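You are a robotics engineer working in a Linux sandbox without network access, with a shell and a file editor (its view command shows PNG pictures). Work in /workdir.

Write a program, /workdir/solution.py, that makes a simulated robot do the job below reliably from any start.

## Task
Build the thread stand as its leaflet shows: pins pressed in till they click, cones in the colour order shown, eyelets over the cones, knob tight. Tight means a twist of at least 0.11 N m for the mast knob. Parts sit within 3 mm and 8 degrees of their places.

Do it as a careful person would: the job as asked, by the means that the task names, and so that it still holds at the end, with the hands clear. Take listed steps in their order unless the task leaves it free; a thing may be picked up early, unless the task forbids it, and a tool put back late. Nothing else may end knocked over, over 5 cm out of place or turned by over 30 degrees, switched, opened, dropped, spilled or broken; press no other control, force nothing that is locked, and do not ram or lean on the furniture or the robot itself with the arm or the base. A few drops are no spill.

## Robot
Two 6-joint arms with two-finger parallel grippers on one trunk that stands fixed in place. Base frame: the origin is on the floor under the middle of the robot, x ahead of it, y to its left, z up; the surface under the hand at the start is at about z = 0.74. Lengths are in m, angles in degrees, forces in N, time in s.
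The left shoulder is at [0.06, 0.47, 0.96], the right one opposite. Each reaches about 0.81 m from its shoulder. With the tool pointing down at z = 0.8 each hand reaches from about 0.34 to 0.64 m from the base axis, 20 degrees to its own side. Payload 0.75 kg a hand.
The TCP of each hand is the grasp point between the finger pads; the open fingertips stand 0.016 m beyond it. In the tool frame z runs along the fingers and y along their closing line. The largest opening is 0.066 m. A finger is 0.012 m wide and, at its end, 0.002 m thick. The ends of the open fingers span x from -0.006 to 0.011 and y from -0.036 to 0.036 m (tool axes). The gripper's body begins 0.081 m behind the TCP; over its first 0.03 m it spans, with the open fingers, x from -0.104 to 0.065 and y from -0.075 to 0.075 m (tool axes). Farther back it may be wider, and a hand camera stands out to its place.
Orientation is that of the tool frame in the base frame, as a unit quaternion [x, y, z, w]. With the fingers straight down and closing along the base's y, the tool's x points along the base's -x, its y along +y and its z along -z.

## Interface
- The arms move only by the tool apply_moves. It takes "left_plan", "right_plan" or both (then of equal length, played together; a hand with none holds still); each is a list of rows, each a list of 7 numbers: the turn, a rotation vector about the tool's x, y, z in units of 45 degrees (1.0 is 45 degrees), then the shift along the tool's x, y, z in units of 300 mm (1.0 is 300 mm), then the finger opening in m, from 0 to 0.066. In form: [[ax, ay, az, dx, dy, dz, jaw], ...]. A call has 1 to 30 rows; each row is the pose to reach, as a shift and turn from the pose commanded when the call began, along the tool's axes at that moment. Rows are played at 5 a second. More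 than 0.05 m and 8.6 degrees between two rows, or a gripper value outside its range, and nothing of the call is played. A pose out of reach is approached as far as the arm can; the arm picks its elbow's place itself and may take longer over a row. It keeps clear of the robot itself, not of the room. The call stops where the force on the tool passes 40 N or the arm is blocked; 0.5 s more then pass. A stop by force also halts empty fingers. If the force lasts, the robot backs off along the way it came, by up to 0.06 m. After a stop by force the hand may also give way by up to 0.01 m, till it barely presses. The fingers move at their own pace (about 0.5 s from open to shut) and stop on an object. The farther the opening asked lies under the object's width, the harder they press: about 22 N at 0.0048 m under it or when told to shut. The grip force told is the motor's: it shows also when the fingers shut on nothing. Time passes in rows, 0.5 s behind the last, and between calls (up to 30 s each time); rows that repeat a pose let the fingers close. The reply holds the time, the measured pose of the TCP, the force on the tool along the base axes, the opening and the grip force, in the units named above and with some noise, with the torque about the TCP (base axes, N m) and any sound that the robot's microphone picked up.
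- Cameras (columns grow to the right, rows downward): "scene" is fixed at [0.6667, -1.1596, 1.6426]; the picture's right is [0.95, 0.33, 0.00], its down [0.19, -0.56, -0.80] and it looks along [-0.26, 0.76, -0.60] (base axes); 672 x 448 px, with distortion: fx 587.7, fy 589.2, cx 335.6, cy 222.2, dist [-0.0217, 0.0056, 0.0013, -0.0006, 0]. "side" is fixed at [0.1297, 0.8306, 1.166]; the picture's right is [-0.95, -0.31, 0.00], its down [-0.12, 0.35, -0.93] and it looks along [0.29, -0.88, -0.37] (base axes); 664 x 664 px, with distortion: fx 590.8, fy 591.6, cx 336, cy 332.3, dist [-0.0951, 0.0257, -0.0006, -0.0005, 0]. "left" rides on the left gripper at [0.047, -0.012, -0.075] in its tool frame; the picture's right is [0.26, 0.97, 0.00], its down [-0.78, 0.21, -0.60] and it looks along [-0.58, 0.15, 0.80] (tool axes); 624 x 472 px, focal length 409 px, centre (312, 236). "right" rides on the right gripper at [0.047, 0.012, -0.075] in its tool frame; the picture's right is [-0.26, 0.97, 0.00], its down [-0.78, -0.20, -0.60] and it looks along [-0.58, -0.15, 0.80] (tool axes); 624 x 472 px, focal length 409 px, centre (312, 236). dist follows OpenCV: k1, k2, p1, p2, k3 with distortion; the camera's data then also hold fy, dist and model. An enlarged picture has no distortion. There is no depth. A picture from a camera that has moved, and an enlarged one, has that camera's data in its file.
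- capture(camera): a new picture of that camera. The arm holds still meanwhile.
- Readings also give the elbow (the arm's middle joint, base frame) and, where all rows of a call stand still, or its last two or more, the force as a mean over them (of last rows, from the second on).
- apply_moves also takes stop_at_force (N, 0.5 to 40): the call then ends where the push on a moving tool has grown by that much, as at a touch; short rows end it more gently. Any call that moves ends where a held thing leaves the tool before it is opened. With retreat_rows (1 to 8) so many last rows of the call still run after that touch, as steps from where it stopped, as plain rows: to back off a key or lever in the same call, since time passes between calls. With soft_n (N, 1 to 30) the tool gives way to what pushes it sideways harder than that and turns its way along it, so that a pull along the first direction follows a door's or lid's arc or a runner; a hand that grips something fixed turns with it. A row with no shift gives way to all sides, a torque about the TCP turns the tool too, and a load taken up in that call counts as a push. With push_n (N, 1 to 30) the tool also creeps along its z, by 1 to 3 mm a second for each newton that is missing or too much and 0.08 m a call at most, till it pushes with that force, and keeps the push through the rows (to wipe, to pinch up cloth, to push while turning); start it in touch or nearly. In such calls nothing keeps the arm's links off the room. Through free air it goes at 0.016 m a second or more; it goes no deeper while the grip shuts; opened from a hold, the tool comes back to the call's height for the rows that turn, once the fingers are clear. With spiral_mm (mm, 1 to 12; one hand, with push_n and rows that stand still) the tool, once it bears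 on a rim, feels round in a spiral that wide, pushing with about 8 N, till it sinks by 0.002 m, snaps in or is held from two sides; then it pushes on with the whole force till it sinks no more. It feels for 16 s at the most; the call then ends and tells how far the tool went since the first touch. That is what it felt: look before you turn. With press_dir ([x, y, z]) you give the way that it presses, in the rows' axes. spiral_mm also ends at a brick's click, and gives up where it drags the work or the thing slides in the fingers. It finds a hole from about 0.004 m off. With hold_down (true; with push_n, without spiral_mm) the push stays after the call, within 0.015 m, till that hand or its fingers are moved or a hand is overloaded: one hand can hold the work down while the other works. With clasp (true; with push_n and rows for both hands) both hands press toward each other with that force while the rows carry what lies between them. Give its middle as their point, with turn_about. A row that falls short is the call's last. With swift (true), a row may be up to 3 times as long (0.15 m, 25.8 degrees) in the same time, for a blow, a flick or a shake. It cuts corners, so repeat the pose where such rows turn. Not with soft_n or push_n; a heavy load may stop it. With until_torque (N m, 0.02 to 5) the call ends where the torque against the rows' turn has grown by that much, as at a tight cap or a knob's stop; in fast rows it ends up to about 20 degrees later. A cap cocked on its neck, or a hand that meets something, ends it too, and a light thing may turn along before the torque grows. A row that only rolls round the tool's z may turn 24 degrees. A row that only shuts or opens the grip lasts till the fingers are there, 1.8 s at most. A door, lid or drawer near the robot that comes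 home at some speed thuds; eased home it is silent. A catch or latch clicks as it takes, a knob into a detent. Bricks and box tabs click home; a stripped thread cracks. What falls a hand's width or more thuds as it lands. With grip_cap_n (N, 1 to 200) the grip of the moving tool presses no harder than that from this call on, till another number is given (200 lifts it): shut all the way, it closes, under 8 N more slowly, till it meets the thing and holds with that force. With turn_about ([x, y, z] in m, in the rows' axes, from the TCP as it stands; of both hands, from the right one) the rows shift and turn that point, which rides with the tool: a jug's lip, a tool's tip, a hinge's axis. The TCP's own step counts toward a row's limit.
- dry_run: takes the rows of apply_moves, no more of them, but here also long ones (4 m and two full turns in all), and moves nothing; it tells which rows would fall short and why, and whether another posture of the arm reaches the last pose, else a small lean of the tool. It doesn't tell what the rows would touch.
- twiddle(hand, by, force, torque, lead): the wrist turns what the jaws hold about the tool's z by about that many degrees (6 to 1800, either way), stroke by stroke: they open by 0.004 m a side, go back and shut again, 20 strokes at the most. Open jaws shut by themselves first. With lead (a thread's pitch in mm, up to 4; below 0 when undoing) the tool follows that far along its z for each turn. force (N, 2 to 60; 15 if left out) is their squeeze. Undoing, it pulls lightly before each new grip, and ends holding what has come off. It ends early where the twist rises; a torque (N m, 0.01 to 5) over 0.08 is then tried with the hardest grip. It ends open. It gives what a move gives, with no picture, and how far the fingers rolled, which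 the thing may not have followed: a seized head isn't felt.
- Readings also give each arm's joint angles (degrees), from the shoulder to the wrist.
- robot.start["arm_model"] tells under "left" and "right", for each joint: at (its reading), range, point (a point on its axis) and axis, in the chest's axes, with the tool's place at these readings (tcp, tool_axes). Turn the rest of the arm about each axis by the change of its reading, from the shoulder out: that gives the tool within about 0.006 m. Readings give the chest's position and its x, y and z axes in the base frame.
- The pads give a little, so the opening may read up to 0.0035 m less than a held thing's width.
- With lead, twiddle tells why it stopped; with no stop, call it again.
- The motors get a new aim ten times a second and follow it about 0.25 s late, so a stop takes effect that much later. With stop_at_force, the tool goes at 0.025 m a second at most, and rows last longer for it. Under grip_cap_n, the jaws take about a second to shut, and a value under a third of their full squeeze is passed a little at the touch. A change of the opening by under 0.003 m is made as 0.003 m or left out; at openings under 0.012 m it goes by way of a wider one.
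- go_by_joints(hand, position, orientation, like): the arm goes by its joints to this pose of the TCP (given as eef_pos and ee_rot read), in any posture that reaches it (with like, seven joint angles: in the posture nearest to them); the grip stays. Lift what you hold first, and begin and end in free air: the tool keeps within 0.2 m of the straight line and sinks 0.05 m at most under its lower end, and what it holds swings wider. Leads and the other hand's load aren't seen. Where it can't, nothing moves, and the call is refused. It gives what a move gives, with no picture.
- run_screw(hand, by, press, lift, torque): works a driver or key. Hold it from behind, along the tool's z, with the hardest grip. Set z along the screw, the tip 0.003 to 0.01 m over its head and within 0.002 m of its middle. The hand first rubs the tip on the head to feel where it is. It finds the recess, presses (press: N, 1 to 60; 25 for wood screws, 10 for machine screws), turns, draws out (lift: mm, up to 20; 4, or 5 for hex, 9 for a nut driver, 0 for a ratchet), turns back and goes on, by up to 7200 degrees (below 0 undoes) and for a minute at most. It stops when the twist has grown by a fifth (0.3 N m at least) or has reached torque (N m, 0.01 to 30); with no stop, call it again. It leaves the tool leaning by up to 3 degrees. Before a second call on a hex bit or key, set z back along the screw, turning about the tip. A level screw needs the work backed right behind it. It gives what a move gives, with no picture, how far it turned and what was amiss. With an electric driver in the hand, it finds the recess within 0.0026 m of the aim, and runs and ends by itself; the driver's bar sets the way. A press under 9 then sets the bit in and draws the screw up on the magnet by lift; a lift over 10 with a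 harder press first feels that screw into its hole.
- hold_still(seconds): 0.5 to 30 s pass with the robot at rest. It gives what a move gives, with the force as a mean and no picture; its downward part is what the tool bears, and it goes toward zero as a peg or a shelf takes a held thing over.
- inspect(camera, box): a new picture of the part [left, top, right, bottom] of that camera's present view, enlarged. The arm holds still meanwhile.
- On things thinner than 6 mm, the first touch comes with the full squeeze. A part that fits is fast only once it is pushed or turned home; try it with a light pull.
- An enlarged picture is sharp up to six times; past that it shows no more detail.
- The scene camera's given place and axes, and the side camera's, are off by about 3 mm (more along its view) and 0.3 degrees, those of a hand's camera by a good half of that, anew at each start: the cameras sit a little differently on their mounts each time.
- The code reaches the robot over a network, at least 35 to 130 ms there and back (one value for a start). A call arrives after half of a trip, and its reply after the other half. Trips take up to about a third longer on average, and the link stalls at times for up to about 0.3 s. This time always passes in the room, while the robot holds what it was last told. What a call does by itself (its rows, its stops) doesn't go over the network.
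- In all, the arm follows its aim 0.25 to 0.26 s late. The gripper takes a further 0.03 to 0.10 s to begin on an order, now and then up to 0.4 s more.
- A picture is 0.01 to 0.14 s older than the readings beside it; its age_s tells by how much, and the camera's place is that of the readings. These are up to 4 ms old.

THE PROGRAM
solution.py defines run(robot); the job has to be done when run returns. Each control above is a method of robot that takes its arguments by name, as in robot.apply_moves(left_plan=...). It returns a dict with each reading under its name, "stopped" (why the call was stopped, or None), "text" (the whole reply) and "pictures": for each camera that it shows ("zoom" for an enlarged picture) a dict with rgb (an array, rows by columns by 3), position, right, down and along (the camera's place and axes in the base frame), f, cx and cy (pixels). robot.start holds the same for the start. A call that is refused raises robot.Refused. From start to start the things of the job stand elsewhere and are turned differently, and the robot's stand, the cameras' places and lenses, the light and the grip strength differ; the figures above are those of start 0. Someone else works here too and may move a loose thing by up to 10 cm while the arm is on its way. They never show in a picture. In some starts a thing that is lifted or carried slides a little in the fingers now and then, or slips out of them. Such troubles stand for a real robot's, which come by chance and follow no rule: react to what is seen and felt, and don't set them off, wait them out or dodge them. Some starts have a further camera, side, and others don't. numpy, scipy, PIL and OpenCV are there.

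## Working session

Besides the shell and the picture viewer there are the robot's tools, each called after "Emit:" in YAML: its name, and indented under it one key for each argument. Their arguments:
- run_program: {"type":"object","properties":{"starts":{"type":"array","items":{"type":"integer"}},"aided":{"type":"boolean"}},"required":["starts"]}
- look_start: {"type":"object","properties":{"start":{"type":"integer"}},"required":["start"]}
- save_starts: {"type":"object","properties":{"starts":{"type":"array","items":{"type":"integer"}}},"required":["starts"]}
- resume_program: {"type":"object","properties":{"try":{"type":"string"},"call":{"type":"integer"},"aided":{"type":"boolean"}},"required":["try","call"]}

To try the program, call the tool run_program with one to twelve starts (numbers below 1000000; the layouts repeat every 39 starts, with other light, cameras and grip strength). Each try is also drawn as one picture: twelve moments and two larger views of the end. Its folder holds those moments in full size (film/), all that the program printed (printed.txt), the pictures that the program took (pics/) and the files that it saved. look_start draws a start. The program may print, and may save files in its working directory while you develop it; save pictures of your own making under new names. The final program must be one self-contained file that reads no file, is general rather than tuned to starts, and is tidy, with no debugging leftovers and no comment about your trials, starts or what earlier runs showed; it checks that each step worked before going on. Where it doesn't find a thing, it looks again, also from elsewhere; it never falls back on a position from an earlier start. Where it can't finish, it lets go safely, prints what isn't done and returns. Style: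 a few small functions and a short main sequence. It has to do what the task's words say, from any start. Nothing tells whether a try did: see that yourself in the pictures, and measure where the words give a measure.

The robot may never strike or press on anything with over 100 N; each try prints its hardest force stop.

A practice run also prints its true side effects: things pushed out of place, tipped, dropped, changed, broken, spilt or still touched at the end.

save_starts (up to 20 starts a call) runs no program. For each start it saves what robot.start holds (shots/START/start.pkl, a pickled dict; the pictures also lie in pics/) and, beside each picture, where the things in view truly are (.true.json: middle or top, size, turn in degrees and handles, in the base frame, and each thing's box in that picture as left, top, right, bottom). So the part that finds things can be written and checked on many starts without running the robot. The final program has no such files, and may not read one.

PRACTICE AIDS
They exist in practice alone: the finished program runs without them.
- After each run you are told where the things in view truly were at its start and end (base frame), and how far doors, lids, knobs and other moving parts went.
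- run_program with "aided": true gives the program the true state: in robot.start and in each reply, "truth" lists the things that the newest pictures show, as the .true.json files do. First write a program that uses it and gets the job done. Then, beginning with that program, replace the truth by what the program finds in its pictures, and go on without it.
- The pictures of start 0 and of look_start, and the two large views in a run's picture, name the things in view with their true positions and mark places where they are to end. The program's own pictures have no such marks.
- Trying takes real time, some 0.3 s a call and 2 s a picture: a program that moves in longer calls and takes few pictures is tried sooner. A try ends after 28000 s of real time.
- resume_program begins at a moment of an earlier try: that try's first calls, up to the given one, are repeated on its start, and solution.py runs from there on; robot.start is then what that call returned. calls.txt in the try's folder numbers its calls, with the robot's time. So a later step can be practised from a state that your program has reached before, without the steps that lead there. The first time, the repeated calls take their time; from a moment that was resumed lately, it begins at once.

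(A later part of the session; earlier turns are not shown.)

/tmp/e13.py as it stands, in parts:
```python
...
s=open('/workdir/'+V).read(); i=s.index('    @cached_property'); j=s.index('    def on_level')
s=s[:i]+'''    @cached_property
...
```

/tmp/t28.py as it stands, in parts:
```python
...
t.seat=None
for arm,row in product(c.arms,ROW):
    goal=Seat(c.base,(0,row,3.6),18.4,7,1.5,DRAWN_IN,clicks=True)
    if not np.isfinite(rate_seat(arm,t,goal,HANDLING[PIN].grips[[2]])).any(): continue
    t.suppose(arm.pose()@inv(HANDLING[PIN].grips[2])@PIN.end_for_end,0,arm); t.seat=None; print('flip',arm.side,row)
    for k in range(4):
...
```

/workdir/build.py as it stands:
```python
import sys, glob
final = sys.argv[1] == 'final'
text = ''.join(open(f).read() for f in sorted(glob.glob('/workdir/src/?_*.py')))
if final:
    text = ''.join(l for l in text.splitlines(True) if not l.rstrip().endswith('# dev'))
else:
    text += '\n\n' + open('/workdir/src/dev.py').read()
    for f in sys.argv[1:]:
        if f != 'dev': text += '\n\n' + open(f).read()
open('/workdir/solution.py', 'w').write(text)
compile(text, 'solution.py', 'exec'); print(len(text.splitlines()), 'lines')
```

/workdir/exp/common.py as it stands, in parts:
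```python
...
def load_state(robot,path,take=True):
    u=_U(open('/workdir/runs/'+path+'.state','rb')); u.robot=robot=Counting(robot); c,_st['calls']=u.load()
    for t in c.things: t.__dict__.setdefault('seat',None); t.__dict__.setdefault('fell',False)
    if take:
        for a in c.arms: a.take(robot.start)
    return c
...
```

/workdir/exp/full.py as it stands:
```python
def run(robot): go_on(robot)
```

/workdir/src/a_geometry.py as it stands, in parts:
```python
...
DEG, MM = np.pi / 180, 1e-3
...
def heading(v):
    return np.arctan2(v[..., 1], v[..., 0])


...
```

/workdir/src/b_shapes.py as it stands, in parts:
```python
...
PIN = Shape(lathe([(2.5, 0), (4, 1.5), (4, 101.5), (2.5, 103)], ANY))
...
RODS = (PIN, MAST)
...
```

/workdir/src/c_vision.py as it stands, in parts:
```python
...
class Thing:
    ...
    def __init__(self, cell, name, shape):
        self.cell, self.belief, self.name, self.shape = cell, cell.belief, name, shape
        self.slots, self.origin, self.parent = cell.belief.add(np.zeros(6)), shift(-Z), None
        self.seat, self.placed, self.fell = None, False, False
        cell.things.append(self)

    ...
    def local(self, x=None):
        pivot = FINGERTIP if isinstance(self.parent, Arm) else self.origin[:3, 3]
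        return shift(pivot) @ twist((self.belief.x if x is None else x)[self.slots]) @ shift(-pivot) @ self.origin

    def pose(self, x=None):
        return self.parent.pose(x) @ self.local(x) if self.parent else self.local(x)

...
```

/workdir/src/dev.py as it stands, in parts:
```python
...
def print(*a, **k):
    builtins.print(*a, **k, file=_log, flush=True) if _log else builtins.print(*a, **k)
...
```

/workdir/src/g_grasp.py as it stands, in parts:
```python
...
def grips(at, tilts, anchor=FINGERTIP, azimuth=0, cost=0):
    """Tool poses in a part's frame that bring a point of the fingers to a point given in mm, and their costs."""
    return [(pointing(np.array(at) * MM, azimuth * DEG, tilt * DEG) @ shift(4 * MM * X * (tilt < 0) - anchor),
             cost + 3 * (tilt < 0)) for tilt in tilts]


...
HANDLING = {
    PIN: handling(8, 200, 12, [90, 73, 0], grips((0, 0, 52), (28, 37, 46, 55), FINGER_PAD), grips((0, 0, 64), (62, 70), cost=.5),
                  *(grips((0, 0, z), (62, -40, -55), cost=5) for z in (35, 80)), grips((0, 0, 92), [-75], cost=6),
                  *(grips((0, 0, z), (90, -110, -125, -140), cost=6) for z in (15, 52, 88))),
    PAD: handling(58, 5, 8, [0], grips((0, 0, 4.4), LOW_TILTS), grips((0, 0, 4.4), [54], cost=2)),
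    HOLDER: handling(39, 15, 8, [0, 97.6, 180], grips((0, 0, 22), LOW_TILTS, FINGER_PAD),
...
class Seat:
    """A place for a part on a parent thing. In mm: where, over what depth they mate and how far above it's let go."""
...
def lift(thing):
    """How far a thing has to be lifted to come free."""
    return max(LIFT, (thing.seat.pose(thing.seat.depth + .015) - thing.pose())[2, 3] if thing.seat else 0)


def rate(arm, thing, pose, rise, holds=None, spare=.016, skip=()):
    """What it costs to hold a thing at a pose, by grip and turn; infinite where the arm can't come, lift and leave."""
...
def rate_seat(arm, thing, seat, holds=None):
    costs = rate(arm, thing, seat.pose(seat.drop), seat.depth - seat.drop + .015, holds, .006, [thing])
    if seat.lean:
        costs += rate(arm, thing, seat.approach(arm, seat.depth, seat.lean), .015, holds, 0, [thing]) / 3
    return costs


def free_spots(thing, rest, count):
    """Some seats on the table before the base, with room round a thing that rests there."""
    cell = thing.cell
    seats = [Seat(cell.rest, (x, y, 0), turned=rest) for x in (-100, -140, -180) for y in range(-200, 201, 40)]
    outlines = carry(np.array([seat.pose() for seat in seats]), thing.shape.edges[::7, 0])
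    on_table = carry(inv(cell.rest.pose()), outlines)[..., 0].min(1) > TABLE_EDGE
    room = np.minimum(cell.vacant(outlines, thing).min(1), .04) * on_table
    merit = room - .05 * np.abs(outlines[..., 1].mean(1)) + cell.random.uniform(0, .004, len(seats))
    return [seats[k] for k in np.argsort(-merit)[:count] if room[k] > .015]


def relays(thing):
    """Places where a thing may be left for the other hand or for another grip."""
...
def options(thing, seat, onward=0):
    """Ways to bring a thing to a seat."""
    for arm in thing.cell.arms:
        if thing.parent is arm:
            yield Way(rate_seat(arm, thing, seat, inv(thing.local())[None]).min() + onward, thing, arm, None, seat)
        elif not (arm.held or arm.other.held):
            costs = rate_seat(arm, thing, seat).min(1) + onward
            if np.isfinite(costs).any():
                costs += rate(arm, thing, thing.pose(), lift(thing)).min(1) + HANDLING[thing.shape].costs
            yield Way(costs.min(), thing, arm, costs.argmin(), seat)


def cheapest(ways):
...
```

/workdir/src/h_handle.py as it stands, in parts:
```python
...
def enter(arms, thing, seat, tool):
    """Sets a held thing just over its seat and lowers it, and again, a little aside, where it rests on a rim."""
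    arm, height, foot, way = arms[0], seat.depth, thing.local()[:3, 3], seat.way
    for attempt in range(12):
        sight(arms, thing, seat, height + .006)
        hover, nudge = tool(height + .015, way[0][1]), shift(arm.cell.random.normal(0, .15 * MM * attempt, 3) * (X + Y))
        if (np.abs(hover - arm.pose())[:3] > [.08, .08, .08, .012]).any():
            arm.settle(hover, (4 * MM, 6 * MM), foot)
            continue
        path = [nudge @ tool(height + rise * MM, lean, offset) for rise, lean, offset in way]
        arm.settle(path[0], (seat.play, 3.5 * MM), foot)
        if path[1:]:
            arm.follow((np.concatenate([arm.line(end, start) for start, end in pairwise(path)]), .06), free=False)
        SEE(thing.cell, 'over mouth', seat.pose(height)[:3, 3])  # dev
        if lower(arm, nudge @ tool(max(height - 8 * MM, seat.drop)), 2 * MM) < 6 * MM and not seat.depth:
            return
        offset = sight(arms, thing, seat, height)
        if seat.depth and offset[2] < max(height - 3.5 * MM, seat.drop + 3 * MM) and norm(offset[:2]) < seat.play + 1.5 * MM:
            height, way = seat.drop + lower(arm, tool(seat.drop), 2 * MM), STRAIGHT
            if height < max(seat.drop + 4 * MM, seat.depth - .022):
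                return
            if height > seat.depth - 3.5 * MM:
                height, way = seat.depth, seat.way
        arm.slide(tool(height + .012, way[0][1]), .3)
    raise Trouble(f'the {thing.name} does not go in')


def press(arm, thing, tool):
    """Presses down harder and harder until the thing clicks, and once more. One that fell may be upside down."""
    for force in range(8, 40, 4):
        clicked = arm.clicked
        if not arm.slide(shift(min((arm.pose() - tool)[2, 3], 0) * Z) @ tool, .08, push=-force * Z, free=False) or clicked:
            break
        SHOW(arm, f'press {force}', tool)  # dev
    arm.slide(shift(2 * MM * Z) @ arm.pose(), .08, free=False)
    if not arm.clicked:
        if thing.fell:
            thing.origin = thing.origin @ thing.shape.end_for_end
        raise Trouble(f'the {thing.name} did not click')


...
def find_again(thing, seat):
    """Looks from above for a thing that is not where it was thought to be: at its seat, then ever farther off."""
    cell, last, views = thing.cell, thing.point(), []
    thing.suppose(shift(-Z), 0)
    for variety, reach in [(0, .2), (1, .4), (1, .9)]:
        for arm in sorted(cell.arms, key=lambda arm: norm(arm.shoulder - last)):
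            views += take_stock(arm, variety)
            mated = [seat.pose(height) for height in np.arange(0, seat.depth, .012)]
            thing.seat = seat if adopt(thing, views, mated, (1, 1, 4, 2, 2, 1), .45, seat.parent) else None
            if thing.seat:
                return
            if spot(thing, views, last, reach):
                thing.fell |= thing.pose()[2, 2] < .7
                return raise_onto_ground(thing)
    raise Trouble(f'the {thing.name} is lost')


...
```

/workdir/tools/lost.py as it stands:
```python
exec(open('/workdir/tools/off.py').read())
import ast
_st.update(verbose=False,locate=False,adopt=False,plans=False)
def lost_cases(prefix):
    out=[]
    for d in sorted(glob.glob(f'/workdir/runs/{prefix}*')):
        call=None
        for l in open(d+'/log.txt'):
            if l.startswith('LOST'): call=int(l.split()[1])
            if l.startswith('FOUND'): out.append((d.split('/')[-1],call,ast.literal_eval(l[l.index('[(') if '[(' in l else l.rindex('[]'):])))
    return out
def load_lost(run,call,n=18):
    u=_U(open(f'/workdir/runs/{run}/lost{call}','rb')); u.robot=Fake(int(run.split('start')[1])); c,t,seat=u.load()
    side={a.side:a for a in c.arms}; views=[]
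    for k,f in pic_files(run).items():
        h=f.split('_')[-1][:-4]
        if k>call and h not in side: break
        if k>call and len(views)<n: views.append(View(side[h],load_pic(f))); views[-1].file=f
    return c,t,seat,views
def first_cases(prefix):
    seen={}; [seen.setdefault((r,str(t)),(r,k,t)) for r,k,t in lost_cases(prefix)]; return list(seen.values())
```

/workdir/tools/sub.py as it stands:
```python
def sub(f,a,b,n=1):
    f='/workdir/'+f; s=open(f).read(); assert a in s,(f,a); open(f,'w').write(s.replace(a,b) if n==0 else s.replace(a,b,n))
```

```bash
cd /workdir; python - <<'E'
exec(open('tools/sub.py').read())
sub('src/g_grasp.py',"seats = [Seat(cell.rest, (x, y, 0), turned=rest) for x in (-100, -140, -180) for y in range(-200, 201, 40)]",
"seats = [Seat(cell.rest, (x, y, 0), drop=7 * (thing.shape in RODS), turned=rest)\n             for x in (-100, -140, -180) for y in range(-200, 201, 40)]")
sub('src/h_handle.py',"arm, height, foot, way = arms[0], seat.depth, thing","arm, height, foot, way = arms[0], max(seat.depth, seat.drop), thing")
E
python build.py exp/common.py exp/x2.py; sed -i 's/^for run,mid,ax in \[\(.*\)\]:/for run,mid,ax in [\1][4:5]:/' /tmp/t28.py; python /tmp/t28.py
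```

```text
1846 lines
051_start19 [555. -39. 758.]
PLAN pin at [600. -16. 747.] right cost 2.6 tilt 46 off 0 goal [  0. 129.   4.]
   0 s
flip left 129
  none
flip left 43
  none
flip left -43
  none
flip left -129
  none
flip right 129
  none
flip right 43
  none
flip right -43
  none
flip right -129
  none
```

```bash
cd /workdir; python - <<'E'
exec(open('tools/sub.py').read())
sub('src/g_grasp.py',"""            if np.isfinite(costs).any():
                costs += rate(arm, thing, thing.pose(), lift(thing)).min(1) + HANDLING[thing.shape].costs
""","""            if np.isfinite(costs).any():
                ways = HANDLING[thing.shape]
                cannot_lay_down = thing.ends_unknown & (ways.grips[:, 2, 2] < -.55)
                costs += rate(arm, thing, thing.pose(), lift(thing)).min(1) + ways.costs + 8 * cannot_lay_down
""")
sub('src/c_vision.py',"self.placed, self.fell =","self.placed, self.ends_unknown =")
sub('src/h_handle.py',"if thing.fell:","if thing.ends_unknown:")
sub('src/h_handle.py',"thing.fell |= thing.pose()[2, 2] < .7","thing.ends_unknown |= thing.shape is PIN and thing.pose()[2, 2] < .7")
sub('exp/common.py',"setdefault('fell',False)","setdefault('ends_unknown',False)")
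E
python build.py exp/common.py exp/x2.py; sed -i 's/grips\[\[2\]\]/grips[[4]]/; s/grips\[2\]/grips[4]/' /tmp/t28.py; python /tmp/t28.py
```

```text
1848 lines
051_start19 [555. -39. 758.]Traceback (most recent call last):
  File "/tmp/t28.py", line 9, in <module>
    w=toward([t],goal)
  File "/workdir/src/g_grasp.py", line 145, in toward
    ways, cell = [way for thing in things for way in options(thing, goal)], goal.parent.cell
                                                     ~~~~~~~^^^^^^^^^^^^^
  File "/workdir/src/g_grasp.py", line 129, in options
    cannot_lay_down = thing.ends_unknown & (ways.grips[:, 2, 2] < -.55)
                      ^^^^^^^^^^^^^^^^^^
AttributeError: 'Thing' object has no attribute 'ends_unknown'
```

```bash
cd /workdir; sed -i 's/^_st\[.plans.\]=True/_st["plans"]=True; Thing.ends_unknown=True/' /tmp/t28.py; python /tmp/t28.py
```

```text
051_start19 [555. -39. 758.]
PLAN pin at [600. -16. 747.] right cost 3.4 tilt 62 off 0 goal [  0. 129.   4.]
   0 s
flip left 129
PLAN pin at [ 314.  465. 1064.] left cost 4.4  relay [-100.  108.    4.]
PLAN pin at [347. 140. 744.] left cost 3.3 tilt 70 off 0 goal [  0. 129.   4.]
flip left 43
PLAN pin at [ 314.  465. 1064.] left cost 4.2  relay [-100.  212.    4.]
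PLAN pin at [348. 243. 744.] left cost 9.8 tilt 90 off 0 relay [-216.  164.    4.]
PLAN pin at [231. 196. 744.] left cost 1.6 tilt 70 off 0 goal [ 0. 43.  4.]
flip left -43
PLAN pin at [ 314.  465. 1064.] left cost 4.4  relay [-100.  212.    4.]
PLAN pin at [348. 243. 744.] left cost 9.8 tilt 90 off 0 relay [-216.  124.    4.]
PLAN pin at [231. 156. 744.] left cost 1.8 tilt 70 off 0 goal [  0. -43.   4.]
flip left -129
PLAN pin at [ 314.  465. 1064.] left cost 4.6  relay [-100.  212.    4.]
PLAN pin at [348. 243. 744.] left cost 9.9 tilt 90 off 0 relay [-216.  164.    4.]
PLAN pin at [231. 196. 744.] left cost 2.1 tilt 70 off 0 goal [   0. -129.    4.]
flip right 129
  none
flip right 43
  none
flip right -43
  none
flip right -129
  none
```

```bash
cd /workdir; cat >> /tmp/t28.py <<'E'
a=c.arms[1]; print(t.pose()[:3,2], t.parent.side, len(relays(t)))
print([(tuple((s.pose()[:2,3]/MM).round().astype(int).tolist()), round(heading(s.pose()[:3,2])/DEG), float(np.round(rate_seat(a,t,s,inv(t.local())[None]).min(),1))) for s in relays(t)])
E
sed -i 's/for arm,row in product(c.arms,ROW)/for arm,row in product(c.arms[1:],ROW[:1])/' /tmp/t28.py; python /tmp/t28.py | tail -2
```

```text
[-0.975 -0.003 -0.221] right 28
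[((447, 160), -166, inf), ((447, 74), -166, inf), ((446, -12), -166, inf), ((446, -98), -166, inf), ((256, 152), 0, inf), ((256, 192), 0, inf), ((256, 232), 0, inf), ((231, 116), 45, inf), ((231, 196), 45, inf), ((271, 155), 45, inf), ((267, 140), 90, inf), ((347, 140), 90, inf), ((307, 140), 90, inf), ((344, 155), 135, inf), ((304, 155), 135, inf), ((304, 195), 135, inf), ((359, 151), 180, inf), ((359, 191), 180, inf), ((359, 231), 180, inf), ((304, 188), -135, inf), ((305, 268), -135, inf), ((304, 228), -135, inf), ((268, 243), -90, inf), ((308, 243), -90, inf), ((348, 243), -90, inf), ((231, 229), -45, inf), ((271, 228), -45, inf), ((272, 268), -45, inf)]
```

```bash
cd /workdir; cp -r src src_old9; python build.py exp/common.py exp/full.py; rm -rf runs/043_start*/looks runs/037_start*/looks
```

```text
1819 lines
```

Emit:
run_program:
  starts: [41,45,49,52,54,56,57,60,61,63,64,65]
  aided: true

```text
start 41: the program ran to its end; ended at 2253 s after 1306 calls; force stops 0; side effects: none; picture: runs/052_start41/film.png
truly, at the start (base frame, m): felt pad middle [0.433, -0.297, 0.744], turned -105.0 degrees; cone holder middle [0.684, -0.506, 0.759], turned -49.0 degrees; overlock cone middle [0.522, 0.225, 0.795], turned -54.0 degrees; felt pad middle [0.435, -0.39, 0.744], turned -90.0 degrees; cone holder middle [0.293, -0.432, 0.759], turned 177.0 degrees; overlock cone middle [0.695, 0.261, 0.795], turned 170.0 degrees; felt pad middle [0.269, -0.255, 0.744], turned 65.0 degrees; cone holder middle [0.364, -0.459, 0.759], turned -70.0 degrees; overlock cone middle [0.571, 0.355, 0.795], turned -78.0 degrees; felt pad middle [0.411, -0.548, 0.744], turned -98.0 degrees; cone holder middle [0.294, -0.13, 0.759], turned -132.0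 degrees; overlock cone middle [0.319, -0.01, 0.795], turned -85.0 degrees; mast middle [0.52, -0.528, 0.856], turned -94.0 degrees; guide bar middle [0.358, 0.339, 0.746], turned 90.0 degrees; wound bobbin middle [0.554, -0.047, 0.745], turned -160.0 degrees; spool pin middle [0.532, -0.328, 0.795], turned -94.0 degrees
truly, at the end (base frame, m): felt pad middle [0.442, -0.022, 0.766], turned 174.0 degrees; cone holder middle [0.442, 0.064, 0.788], turned 37.0 degrees; overlock cone middle [0.443, 0.064, 0.825], turned -75.0 degrees; felt pad middle [0.442, 0.064, 0.766], turned 40.0 degrees; cone holder middle [0.442, -0.194, 0.788], turned 98.0 degrees; overlock cone middle [0.442, -0.022, 0.825], turned 135.0 degrees; felt pad middle [0.441, -0.194, 0.766], turned -49.0 degrees; cone holder middle [0.442, -0.108, 0.788], turned -134.0 degrees; overlock cone middle [0.442, -0.108, 0.825], turned 166.0 degrees; felt pad middle [0.442, -0.108, 0.766], turned 82.0 degrees; cone holder middle [0.442, -0.022, 0.788], turned 115.0 degrees; overlock cone middle [0.442, -0.194, 0.825], turned -104.0 degrees; mast middle [0.502, -0.065, 0.856], turned -92.0 degrees; guide bar middle [0.51, -0.062, 0.779], turned -91.0 degrees; wound bobbin middle [0.503, -0.194, 0.767], turned -159.0 degrees; spool pin middle [0.442, 0.064, 0.795], turned 33.0 degrees

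start 45: the program ran to its end; ended at 2006 s after 1081 calls; force stops 0; side effects: none; picture: runs/052_start45/film.png
truly, at the start (base frame, m): felt pad middle [0.428, -0.239, 0.744], turned -164.0 degrees; cone holder middle [0.687, -0.345, 0.759], turned -135.0 degrees; overlock cone middle [0.672, 0.353, 0.795], turned -84.0 degrees; felt pad middle [0.416, -0.334, 0.744], turned 117.0 degrees; cone holder middle [0.357, -0.427, 0.759], turned -134.0 degrees; overlock cone middle [0.531, 0.279, 0.795], turned -3.0 degrees; felt pad middle [0.295, -0.171, 0.744], turned 0.0 degrees; cone holder middle [0.279, -0.365, 0.759], turned 81.0 degrees; overlock cone middle [0.628, 0.476, 0.795], turned 86.0 degrees; felt pad middle [0.272, -0.286, 0.744], turned 21.0 degrees; cone holder middle [0.342, -0.1, 0.759], turned 172.0 degrees; overlock cone middle [0.283, 0.048, 0.795], turned 84.0 degrees; mast middle [0.535, -0.39, 0.856], turned -90.0 degrees; guide bar middle [0.35, 0.378, 0.746], turned -71.0 degrees; wound bobbin middle [0.358, 0.113, 0.745], turned -63.0 degrees; spool pin middle [0.535, -0.19, 0.795], turned -90.0 degrees
truly, at the end (base frame, m): felt pad middle [0.443, 0.078, 0.766], turned -52.0 degrees; cone holder middle [0.442, 0.164, 0.788], turned -38.0 degrees; overlock cone middle [0.442, 0.165, 0.825], turned -146.0 degrees; felt pad middle [0.442, -0.008, 0.766], turned -96.0 degrees; cone holder middle [0.442, -0.008, 0.788], turned 6.0 degrees; overlock cone middle [0.442, 0.078, 0.825], turned -56.0 degrees; felt pad middle [0.442, 0.164, 0.766], turned -34.0 degrees; cone holder middle [0.442, -0.094, 0.788], turned -150.0 degrees; overlock cone middle [0.442, -0.008, 0.825], turned 47.0 degrees; felt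 pad middle [0.442, -0.095, 0.766], turned -88.0 degrees; cone holder middle [0.442, 0.078, 0.788], turned -179.0 degrees; overlock cone middle [0.441, -0.094, 0.825], turned 58.0 degrees; mast middle [0.502, 0.035, 0.856], turned -91.0 degrees; guide bar middle [0.473, 0.036, 0.95], turned -92.0 degrees; wound bobbin middle [0.502, -0.094, 0.767], turned -111.0 degrees; spool pin middle [0.442, 0.164, 0.795], turned 19.0 degrees

start 49: the program ran to its end; ended at 1366 s after 884 calls; force stops 0; side effects: none; picture: runs/052_start49/film.png
truly, at the start (base frame, m): felt pad middle [0.684, -0.279, 0.744], turned -134.0 degrees; cone holder middle [0.466, -0.294, 0.759], turned 62.0 degrees; overlock cone middle [0.553, 0.258, 0.795], turned -169.0 degrees; felt pad middle [0.371, -0.455, 0.744], turned 16.0 degrees; cone holder middle [0.466, -0.406, 0.759], turned -169.0 degrees; overlock cone middle [0.476, 0.357, 0.795], turned 147.0 degrees; felt pad middle [0.33, -0.052, 0.744], turned -168.0 degrees; cone holder middle [0.317, -0.334, 0.759], turned 15.0 degrees; overlock cone middle [0.595, 0.367, 0.795], turned 156.0 degrees; felt pad middle [0.738, -0.42, 0.744], turned -80.0 degrees; cone holder middle [0.338, 0.029, 0.759], turned 161.0 degrees; overlock cone middle [0.452, 0.236, 0.795], turned -76.0 degrees; mast middle [0.585, -0.44, 0.856], turned -90.0 degrees; guide bar middle [0.337, 0.253, 0.746], turned -99.0 degrees; wound bobbin middle [0.303, -0.24, 0.745], turned -156.0 degrees; spool pin middle [0.585, -0.24, 0.795], turned -90.0 degrees
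truly, at the end (base frame, m): felt pad middle [0.492, -0.145, 0.766], turned -150.0 degrees; cone holder middle [0.491, 0.114, 0.788], turned -165.0 degrees; overlock cone middle [0.492, 0.113, 0.825], turned -178.0 degrees; felt pad middle [0.491, -0.058, 0.766], turned 166.0 degrees; cone holder middle [0.491, -0.058, 0.788], turned -28.0 degrees; overlock cone middle [0.492, 0.027, 0.825], turned -144.0 degrees; felt pad middle [0.491, 0.028, 0.766], turned -134.0 degrees; cone holder middle [0.492, -0.144, 0.788], turned 137.0 degrees; overlock cone middle [0.491, -0.057, 0.825], turned 176.0 degrees; felt pad middle [0.49, 0.113, 0.766], turned -14.0 degrees; cone holder middle [0.491, 0.027, 0.788], turned -123.0 degrees; overlock cone middle [0.492, -0.145, 0.825], turned -39.0 degrees; mast middle [0.547, -0.015, 0.856], turned -180.0 degrees; guide bar middle [0.515, -0.016, 0.949], turned -90.0 degrees; wound bobbin middle [0.552, -0.144, 0.767], turned 88.0 degrees; spool pin middle [0.49, 0.114, 0.795], turned -3.0 degrees

start 52: the program ran to its end; ended at 1902 s after 1193 calls; force stops 0; side effects: none; picture: runs/052_start52/film.png
truly, at the start (base frame, m): felt pad middle [0.485, -0.25, 0.744], turned -77.0 degrees; cone holder middle [0.5, -0.424, 0.759], turned 159.0 degrees; overlock cone middle [0.535, 0.246, 0.795], turned 50.0 degrees; felt pad middle [0.688, -0.301, 0.744], turned -75.0 degrees; cone holder middle [0.428, -0.439, 0.759], turned 141.0 degrees; overlock cone middle [0.45, 0.381, 0.795], turned 27.0 degrees; felt pad middle [0.399, -0.28, 0.744], turned -94.0 degrees; cone holder middle [0.335, -0.461, 0.759], turned -95.0 degrees; overlock cone middle [0.682, 0.402, 0.795], turned -105.0 degrees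; felt pad middle [0.397, -0.194, 0.744], turned 4.0 degrees; cone holder middle [0.345, 0.003, 0.759], turned 12.0 degrees; overlock cone middle [0.63, 0.309, 0.795], turned -107.0 degrees; mast middle [0.585, -0.44, 0.856], turned -90.0 degrees; guide bar middle [0.331, 0.293, 0.746], turned -94.0 degrees; wound bobbin middle [0.304, -0.21, 0.745], turned 149.0 degrees; spool pin middle [0.585, -0.24, 0.795], turned -90.0 degrees
truly, at the end (base frame, m): felt pad middle [0.491, 0.114, 0.766], turned -103.0 degrees; cone holder middle [0.492, 0.114, 0.788], turned -71.0 degrees; overlock cone middle [0.493, 0.113, 0.825], turned 36.0 degrees; felt pad middle [0.492, -0.144, 0.766], turned -109.0 degrees; cone holder middle [0.492, -0.058, 0.788], turned 82.0 degrees; overlock cone middle [0.491, 0.028, 0.825], turned -112.0 degrees; felt pad middle [0.492, -0.058, 0.766], turned 26.0 degrees; cone holder middle [0.492, -0.145, 0.788], turned 48.0 degrees; overlock cone middle [0.492, -0.058, 0.825], turned -119.0 degrees; felt pad middle [0.492, 0.028, 0.766], turned 122.0 degrees; cone holder middle [0.491, 0.028, 0.788], turned -17.0 degrees; overlock cone middle [0.493, -0.145, 0.825], turned -167.0 degrees; mast middle [0.551, -0.015, 0.856], turned -180.0 degrees; guide bar middle [0.56, -0.038, 0.768], turned -90.0 degrees; wound bobbin middle [0.552, -0.144, 0.767], turned -125.0 degrees; spool pin middle [0.491, 0.114, 0.795], turned -3.0 degrees

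start 54: the program ran to its end; ended at 1500 s after 894 calls; force stops 0; side effects: none; picture: runs/052_start54/film.png
truly, at the start (base frame, m): felt pad middle [0.429, -0.423, 0.744], turned -80.0 degrees; cone holder middle [0.377, -0.188, 0.759], turned 130.0 degrees; overlock cone middle [0.338, 0.138, 0.795], turned -107.0 degrees; felt pad middle [0.719, -0.268, 0.744], turned 75.0 degrees; cone holder middle [0.435, -0.312, 0.759], turned -107.0 degrees; overlock cone middle [0.45, 0.294, 0.795], turned -171.0 degrees; felt pad middle [0.288, -0.129, 0.744], turned -74.0 degrees; cone holder middle [0.288, -0.407, 0.759], turned 79.0 degrees; overlock cone middle [0.61, 0.359, 0.795], turned -163.0 degrees; felt pad middle [0.301, -0.277, 0.744], turned 164.0 degrees; cone holder middle [0.356, -0.349, 0.759], turned 174.0 degrees; overlock cone middle [0.334, -0.021, 0.795], turned -68.0 degrees; mast middle [0.533, -0.387, 0.856], turned -87.0 degrees; guide bar middle [0.404, 0.482, 0.746], turned -162.0 degrees; wound bobbin middle [0.305, 0.247, 0.745], turned 9.0 degrees; spool pin middle [0.523, -0.187, 0.795], turned -87.0 degrees
truly, at the end (base frame, m): felt pad middle [0.442, 0.078, 0.766], turned -124.0 degrees; cone holder middle [0.442, 0.078, 0.788], turned 49.0 degrees; overlock cone middle [0.443, 0.164, 0.825], turned 168.0 degrees; felt pad middle [0.442, -0.095, 0.766], turned -176.0 degrees; cone holder middle [0.442, -0.008, 0.788], turned 19.0 degrees; overlock cone middle [0.443, 0.078, 0.825], turned 39.0 degrees; felt pad middle [0.442, -0.008, 0.766], turned -168.0 degrees; overlock cone middle [0.442, -0.007, 0.825], turned 176.0 degrees; felt pad middle [0.442, 0.164, 0.766], turned -81.0 degrees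; cone holder middle [0.443, 0.164, 0.788], turned -43.0 degrees; overlock cone middle [0.441, -0.096, 0.825], turned -83.0 degrees; mast middle [0.502, 0.035, 0.856], turned -90.0 degrees; guide bar middle [0.473, 0.035, 0.95], turned -90.0 degrees; wound bobbin middle [0.502, -0.094, 0.767], turned -80.0 degrees; spool pin middle [0.442, 0.164, 0.796], turned 23.0 degrees; spool pin middle [0.442, 0.078, 0.795], turned 8.0 degrees

start 56: the program ran to its end; ended at 1875 s after 1001 calls; force stops 0; side effects: none; picture: runs/052_start56/film.png
truly, at the start (base frame, m): felt pad middle [0.269, -0.224, 0.744], turned -8.0 degrees; cone holder middle [0.453, -0.381, 0.759], turned 164.0 degrees; overlock cone middle [0.519, 0.431, 0.795], turned -16.0 degrees; felt pad middle [0.419, -0.298, 0.744], turned -154.0 degrees; cone holder middle [0.309, -0.33, 0.759], turned -109.0 degrees; overlock cone middle [0.449, 0.535, 0.795], turned 165.0 degrees; felt pad middle [0.43, -0.149, 0.744], turned -19.0 degrees; cone holder middle [0.279, -0.409, 0.759], turned -127.0 degrees; overlock cone middle [0.667, 0.471, 0.795], turned 39.0 degrees; felt pad middle [0.372, -0.404, 0.744], turned 3.0 degrees; cone holder middle [0.303, -0.119, 0.759], turned -150.0 degrees; overlock cone middle [0.424, 0.34, 0.795], turned 143.0 degrees; mast middle [0.535, -0.34, 0.856], turned -90.0 degrees; guide bar middle [0.285, 0.284, 0.746], turned -82.0 degrees; wound bobbin middle [0.352, -0.062, 0.745], turned 0.0 degrees; spool pin middle [0.535, -0.14, 0.795], turned -90.0 degrees
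truly, at the end (base frame, m): felt pad middle [0.441, 0.042, 0.766], turned -112.0 degrees; cone holder middle [0.442, 0.042, 0.788], turned 117.0 degrees; overlock cone middle [0.443, 0.214, 0.825], turned -63.0 degrees; felt pad middle [0.442, 0.127, 0.766], turned -16.0 degrees; cone holder middle [0.442, 0.214, 0.788], turned -60.0 degrees; overlock cone middle [0.441, 0.129, 0.825], turned -25.0 degrees; felt pad middle [0.441, 0.214, 0.766], turned -15.0 degrees; cone holder middle [0.443, -0.044, 0.788], turned 154.0 degrees; overlock cone middle [0.442, 0.042, 0.825], turned 3.0 degrees; felt pad middle [0.442, -0.044, 0.766], turned 158.0 degrees; cone holder middle [0.442, 0.128, 0.788], turned -53.0 degrees; overlock cone middle [0.443, -0.044, 0.825], turned -156.0 degrees; mast middle [0.502, 0.085, 0.856], turned -92.0 degrees; guide bar middle [0.473, 0.086, 0.95], turned -92.0 degrees; wound bobbin middle [0.502, -0.045, 0.767], turned -22.0 degrees; spool pin middle [0.442, 0.214, 0.795], turned 109.0 degrees

start 57: the program ran to its end; ended at 1813 s after 1011 calls; force stops 0; side effects: none; picture: runs/052_start57/film.png
truly, at the start (base frame, m): felt pad middle [0.487, -0.247, 0.744], turned -90.0 degrees; cone holder middle [0.322, -0.256, 0.759], turned -173.0 degrees; overlock cone middle [0.538, 0.268, 0.795], turned 73.0 degrees; felt pad middle [0.705, -0.296, 0.744], turned -110.0 degrees; cone holder middle [0.347, -0.408, 0.759], turned -69.0 degrees; overlock cone middle [0.725, 0.332, 0.795], turned -14.0 degrees; felt pad middle [0.337, -0.186, 0.744], turned -87.0 degrees; cone holder middle [0.356, -0.321, 0.759], turned 156.0 degrees; overlock cone middle [0.62, 0.365, 0.795], turned -165.0 degrees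; felt pad middle [0.455, -0.412, 0.744], turned -132.0 degrees; cone holder middle [0.338, -0.104, 0.759], turned 85.0 degrees; overlock cone middle [0.427, 0.374, 0.795], turned 145.0 degrees; mast middle [0.585, -0.44, 0.856], turned -90.0 degrees; guide bar middle [0.359, 0.176, 0.746], turned -89.0 degrees; wound bobbin middle [0.418, -0.041, 0.745], turned 29.0 degrees; spool pin middle [0.585, -0.24, 0.795], turned -90.0 degrees
truly, at the end (base frame, m): felt pad middle [0.483, 0.107, 0.766], turned -117.0 degrees; cone holder middle [0.488, -0.064, 0.788], turned -60.0 degrees; overlock cone middle [0.484, 0.107, 0.825], turned 58.0 degrees; felt pad middle [0.489, -0.15, 0.766], turned -23.0 degrees; cone holder middle [0.489, -0.151, 0.788], turned 67.0 degrees; overlock cone middle [0.485, 0.022, 0.825], turned -37.0 degrees; felt pad middle [0.488, -0.065, 0.766], turned 4.0 degrees; cone holder middle [0.483, 0.108, 0.788], turned -59.0 degrees; overlock cone middle [0.488, -0.064, 0.825], turned -144.0 degrees; felt pad middle [0.484, 0.021, 0.766], turned 10.0 degrees; cone holder middle [0.485, 0.022, 0.788], turned -15.0 degrees; overlock cone middle [0.49, -0.151, 0.825], turned -178.0 degrees; mast middle [0.546, -0.02, 0.856], turned -176.0 degrees; guide bar middle [0.517, -0.02, 0.95], turned -90.0 degrees; wound bobbin middle [0.549, -0.149, 0.767], turned 54.0 degrees; spool pin middle [0.483, 0.107, 0.795], turned -4.0 degrees

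start 60: the program ran to its end; ended at 2006 s after 1102 calls; force stops 0; side effects: none; picture: runs/052_start60/film.png
truly, at the start (base frame, m): felt pad middle [0.419, -0.215, 0.744], turned -8.0 degrees; cone holder middle [0.267, -0.374, 0.759], turned 101.0 degrees; overlock cone middle [0.535, 0.307, 0.795], turned 21.0 degrees; felt pad middle [0.406, -0.296, 0.744], turned 172.0 degrees; cone holder middle [0.704, -0.332, 0.759], turned -141.0 degrees; overlock cone middle [0.387, 0.502, 0.795], turned -129.0 degrees; felt pad middle [0.266, -0.103, 0.744], turned 159.0 degrees; cone holder middle [0.365, -0.392, 0.759], turned -146.0 degrees; overlock cone middle [0.41, 0.271, 0.795], turned 141.0 degrees; felt pad middle [0.319, -0.213, 0.744], turned -15.0 degrees; cone holder middle [0.312, -0.008, 0.759], turned 166.0 degrees; overlock cone middle [0.436, 0.401, 0.795], turned -56.0 degrees; mast middle [0.536, -0.378, 0.856], turned -88.0 degrees; guide bar middle [0.28, 0.303, 0.746], turned -93.0 degrees; wound bobbin middle [0.333, 0.045, 0.745], turned 93.0 degrees; spool pin middle [0.53, -0.178, 0.795], turned -88.0 degrees
truly, at the end (base frame, m): felt pad middle [0.442, -0.008, 0.766], turned 109.0 degrees; cone holder middle [0.442, -0.094, 0.788], turned 7.0 degrees; overlock cone middle [0.442, 0.164, 0.825], turned 6.0 degrees; felt pad middle [0.442, 0.164, 0.766], turned -43.0 degrees; cone holder middle [0.442, 0.164, 0.788], turned -55.0 degrees; overlock cone middle [0.442, 0.079, 0.825], turned -96.0 degrees; felt pad middle [0.442, 0.078, 0.766], turned -167.0 degrees; cone holder middle [0.442, -0.008, 0.788], turned -14.0 degrees; overlock cone middle [0.442, -0.007, 0.825], turned -120.0 degrees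; felt pad middle [0.442, -0.094, 0.766], turned -124.0 degrees; cone holder middle [0.442, 0.078, 0.788], turned 178.0 degrees; overlock cone middle [0.441, -0.093, 0.825], turned -1.0 degrees; mast middle [0.502, 0.035, 0.856], turned -91.0 degrees; guide bar middle [0.473, 0.035, 0.95], turned -91.0 degrees; wound bobbin middle [0.501, -0.094, 0.767], turned 57.0 degrees; spool pin middle [0.442, 0.164, 0.795], turned 20.0 degrees

start 61: the program ran to its end; ended at 2037 s after 1126 calls; force stops 0; side effects: none; picture: runs/052_start61/film.png
truly, at the start (base frame, m): felt pad middle [0.471, -0.241, 0.744], turned -106.0 degrees; cone holder middle [0.781, -0.393, 0.759], turned -74.0 degrees; overlock cone middle [0.674, 0.344, 0.795], turned -6.0 degrees; felt pad middle [0.388, -0.242, 0.744], turned 87.0 degrees; cone holder middle [0.299, -0.225, 0.759], turned 172.0 degrees; overlock cone middle [0.588, 0.315, 0.795], turned 177.0 degrees; felt pad middle [0.326, -0.142, 0.744], turned 106.0 degrees; cone holder middle [0.481, -0.374, 0.759], turned 22.0 degrees; overlock cone middle [0.556, 0.413, 0.795], turned 115.0 degrees; felt pad middle [0.475, -0.465, 0.744], turned 57.0 degrees; cone holder middle [0.4, -0.364, 0.759], turned -33.0 degrees; overlock cone middle [0.469, 0.254, 0.795], turned -90.0 degrees; mast middle [0.586, -0.434, 0.856], turned -90.0 degrees; guide bar middle [0.356, 0.247, 0.746], turned -91.0 degrees; wound bobbin middle [0.294, 0.028, 0.745], turned 48.0 degrees; spool pin middle [0.586, -0.234, 0.795], turned -90.0 degrees
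truly, at the end (base frame, m): felt pad middle [0.492, -0.144, 0.766], turned -1.0 degrees; cone holder middle [0.492, -0.144, 0.788], turned 50.0 degrees; overlock cone middle [0.492, 0.115, 0.825], turned -32.0 degrees; felt pad middle [0.492, -0.058, 0.766], turned -13.0 degrees; cone holder middle [0.491, 0.114, 0.788], turned 94.0 degrees; overlock cone middle [0.491, 0.029, 0.825], turned 123.0 degrees; felt pad middle [0.492, 0.028, 0.766], turned -152.0 degrees; cone holder middle [0.491, 0.028, 0.788], turned 159.0 degrees; overlock cone middle [0.492, -0.057, 0.825], turned -15.0 degrees; felt pad middle [0.491, 0.114, 0.766], turned 28.0 degrees; cone holder middle [0.492, -0.058, 0.788], turned 103.0 degrees; overlock cone middle [0.493, -0.144, 0.825], turned -158.0 degrees; mast middle [0.551, -0.015, 0.856], turned -177.0 degrees; guide bar middle [0.523, -0.014, 0.95], turned -91.0 degrees; wound bobbin middle [0.551, -0.144, 0.767], turned 9.0 degrees; spool pin middle [0.491, 0.114, 0.796], turned -2.0 degrees

start 63: the program ran to its end; ended at 1788 s after 971 calls; force stops 0; side effects: none; picture: runs/052_start63/film.png
truly, at the start (base frame, m): felt pad middle [0.433, -0.271, 0.744], turned -85.0 degrees; cone holder middle [0.673, -0.317, 0.759], turned -68.0 degrees; overlock cone middle [0.511, 0.297, 0.795], turned 12.0 degrees; felt pad middle [0.285, -0.401, 0.744], turned -40.0 degrees; cone holder middle [0.709, -0.458, 0.759], turned -102.0 degrees; overlock cone middle [0.428, 0.389, 0.795], turned -173.0 degrees; felt pad middle [0.288, -0.15, 0.744], turned -16.0 degrees; cone holder middle [0.394, -0.394, 0.759], turned 42.0 degrees; overlock cone middle [0.631, 0.316, 0.795], turned 125.0 degrees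; felt pad middle [0.312, -0.252, 0.744], turned 90.0 degrees; cone holder middle [0.297, -0.061, 0.759], turned -160.0 degrees; overlock cone middle [0.446, 0.205, 0.795], turned 98.0 degrees; mast middle [0.525, -0.445, 0.856], turned -91.0 degrees; guide bar middle [0.319, 0.222, 0.746], turned -98.0 degrees; wound bobbin middle [0.566, -0.045, 0.745], turned 80.0 degrees; spool pin middle [0.529, -0.245, 0.795], turned -91.0 degrees
truly, at the end (base frame, m): felt pad middle [0.442, -0.058, 0.766], turned 179.0 degrees; cone holder middle [0.442, -0.144, 0.788], turned -94.0 degrees; overlock cone middle [0.442, 0.115, 0.825], turned -15.0 degrees; felt pad middle [0.441, -0.144, 0.766], turned -135.0 degrees; cone holder middle [0.442, 0.114, 0.788], turned -76.0 degrees; overlock cone middle [0.442, 0.028, 0.825], turned 44.0 degrees; felt pad middle [0.442, 0.028, 0.766], turned -123.0 degrees; cone holder middle [0.442, -0.059, 0.788], turned -30.0 degrees; overlock cone middle [0.442, -0.059, 0.825], turned 58.0 degrees; felt pad middle [0.442, 0.114, 0.766], turned 11.0 degrees; cone holder middle [0.442, 0.028, 0.788], turned -162.0 degrees; overlock cone middle [0.442, -0.143, 0.825], turned 165.0 degrees; mast middle [0.502, -0.015, 0.856], turned -92.0 degrees; guide bar middle [0.473, -0.015, 0.95], turned -89.0 degrees; wound bobbin middle [0.502, -0.144, 0.767], turned 84.0 degrees; spool pin middle [0.442, 0.114, 0.795], turned 21.0 degrees

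start 64: the program ran to its end; ended at 1983 s after 1147 calls; force stops 0; side effects: none; picture: runs/052_start64/film.png
truly, at the start (base frame, m): felt pad middle [0.341, -0.342, 0.744], turned 161.0 degrees; cone holder middle [0.424, -0.372, 0.759], turned -101.0 degrees; overlock cone middle [0.305, 0.088, 0.795], turned -131.0 degrees; felt pad middle [0.426, -0.291, 0.744], turned -89.0 degrees; cone holder middle [0.271, -0.431, 0.759], turned 80.0 degrees; overlock cone middle [0.506, 0.312, 0.795], turned -31.0 degrees; felt pad middle [0.266, -0.245, 0.744], turned -21.0 degrees; cone holder middle [0.619, -0.434, 0.759], turned -167.0 degrees; overlock cone middle [0.529, 0.418, 0.795], turned -108.0 degrees; felt pad middle [0.623, -0.292, 0.744], turned 95.0 degrees; cone holder middle [0.421, -0.192, 0.759], turned 154.0 degrees; overlock cone middle [0.395, 0.34, 0.795], turned -17.0 degrees; mast middle [0.522, -0.392, 0.856], turned -90.0 degrees; guide bar middle [0.296, 0.336, 0.746], turned -89.0 degrees; wound bobbin middle [0.285, -0.1, 0.745], turned -140.0 degrees; spool pin middle [0.522, -0.192, 0.795], turned -90.0 degrees
truly, at the end (base frame, m): felt pad middle [0.442, -0.008, 0.766], turned 82.0 degrees; cone holder middle [0.441, -0.008, 0.788], turned 38.0 degrees; overlock cone middle [0.442, 0.164, 0.825], turned 136.0 degrees; felt pad middle [0.442, 0.078, 0.766], turned 17.0 degrees; cone holder middle [0.442, -0.094, 0.788], turned 6.0 degrees; overlock cone middle [0.443, 0.078, 0.825], turned -87.0 degrees; felt pad middle [0.442, 0.164, 0.766], turned -116.0 degrees; cone holder middle [0.442, 0.164, 0.788], turned -160.0 degrees; overlock cone middle [0.442, -0.009, 0.825], turned 131.0 degrees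; felt pad middle [0.442, -0.094, 0.766], turned 122.0 degrees; cone holder middle [0.442, 0.077, 0.788], turned 71.0 degrees; overlock cone middle [0.443, -0.094, 0.825], turned -158.0 degrees; mast middle [0.502, 0.035, 0.856], turned -90.0 degrees; guide bar middle [0.473, 0.035, 0.95], turned -90.0 degrees; wound bobbin middle [0.502, -0.094, 0.767], turned 99.0 degrees; spool pin middle [0.442, 0.164, 0.795], turned 18.0 degrees

start 65: the program ran to its end; ended at 2138 s after 1192 calls; force stops 0; side effects: none; picture: runs/052_start65/film.png
truly, at the start (base frame, m): felt pad middle [0.432, -0.151, 0.744], turned 113.0 degrees; cone holder middle [0.285, -0.052, 0.759], turned 173.0 degrees; overlock cone middle [0.597, 0.376, 0.795], turned 52.0 degrees; felt pad middle [0.65, -0.245, 0.744], turned -42.0 degrees; cone holder middle [0.445, -0.286, 0.759], turned -101.0 degrees; overlock cone middle [0.695, 0.418, 0.795], turned -143.0 degrees; felt pad middle [0.301, -0.15, 0.744], turned 139.0 degrees; cone holder middle [0.371, -0.251, 0.759], turned 106.0 degrees; overlock cone middle [0.552, 0.554, 0.795], turned -148.0 degrees; felt pad middle [0.271, -0.318, 0.744], turned -159.0 degrees; cone holder middle [0.291, 0.104, 0.759], turned -4.0 degrees; overlock cone middle [0.457, 0.367, 0.795], turned 177.0 degrees; mast middle [0.535, -0.34, 0.856], turned -90.0 degrees; guide bar middle [0.343, 0.425, 0.746], turned 85.0 degrees; wound bobbin middle [0.342, 0.005, 0.745], turned 111.0 degrees; spool pin middle [0.535, -0.14, 0.795], turned -90.0 degrees
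truly, at the end (base frame, m): felt pad middle [0.442, 0.042, 0.766], turned -164.0 degrees; cone holder middle [0.442, 0.042, 0.788], turned -164.0 degrees; overlock cone middle [0.443, 0.216, 0.825], turned 34.0 degrees; felt pad middle [0.442, -0.044, 0.766], turned -79.0 degrees; cone holder middle [0.443, -0.044, 0.788], turned 19.0 degrees; overlock cone middle [0.443, 0.129, 0.825], turned -164.0 degrees; felt pad middle [0.442, 0.128, 0.766], turned 81.0 degrees; cone holder middle [0.442, 0.215, 0.788], turned -118.0 degrees; overlock cone middle [0.443, 0.043, 0.825], turned 179.0 degrees; felt pad middle [0.442, 0.214, 0.766], turned 164.0 degrees; cone holder middle [0.442, 0.129, 0.788], turned -92.0 degrees; overlock cone middle [0.443, -0.043, 0.825], turned 28.0 degrees; mast middle [0.502, 0.085, 0.856], turned -91.0 degrees; guide bar middle [0.473, 0.086, 0.95], turned -91.0 degrees; wound bobbin middle [0.502, -0.044, 0.767], turned 88.0 degrees; spool pin middle [0.442, 0.214, 0.796], turned 133.0 degrees
```

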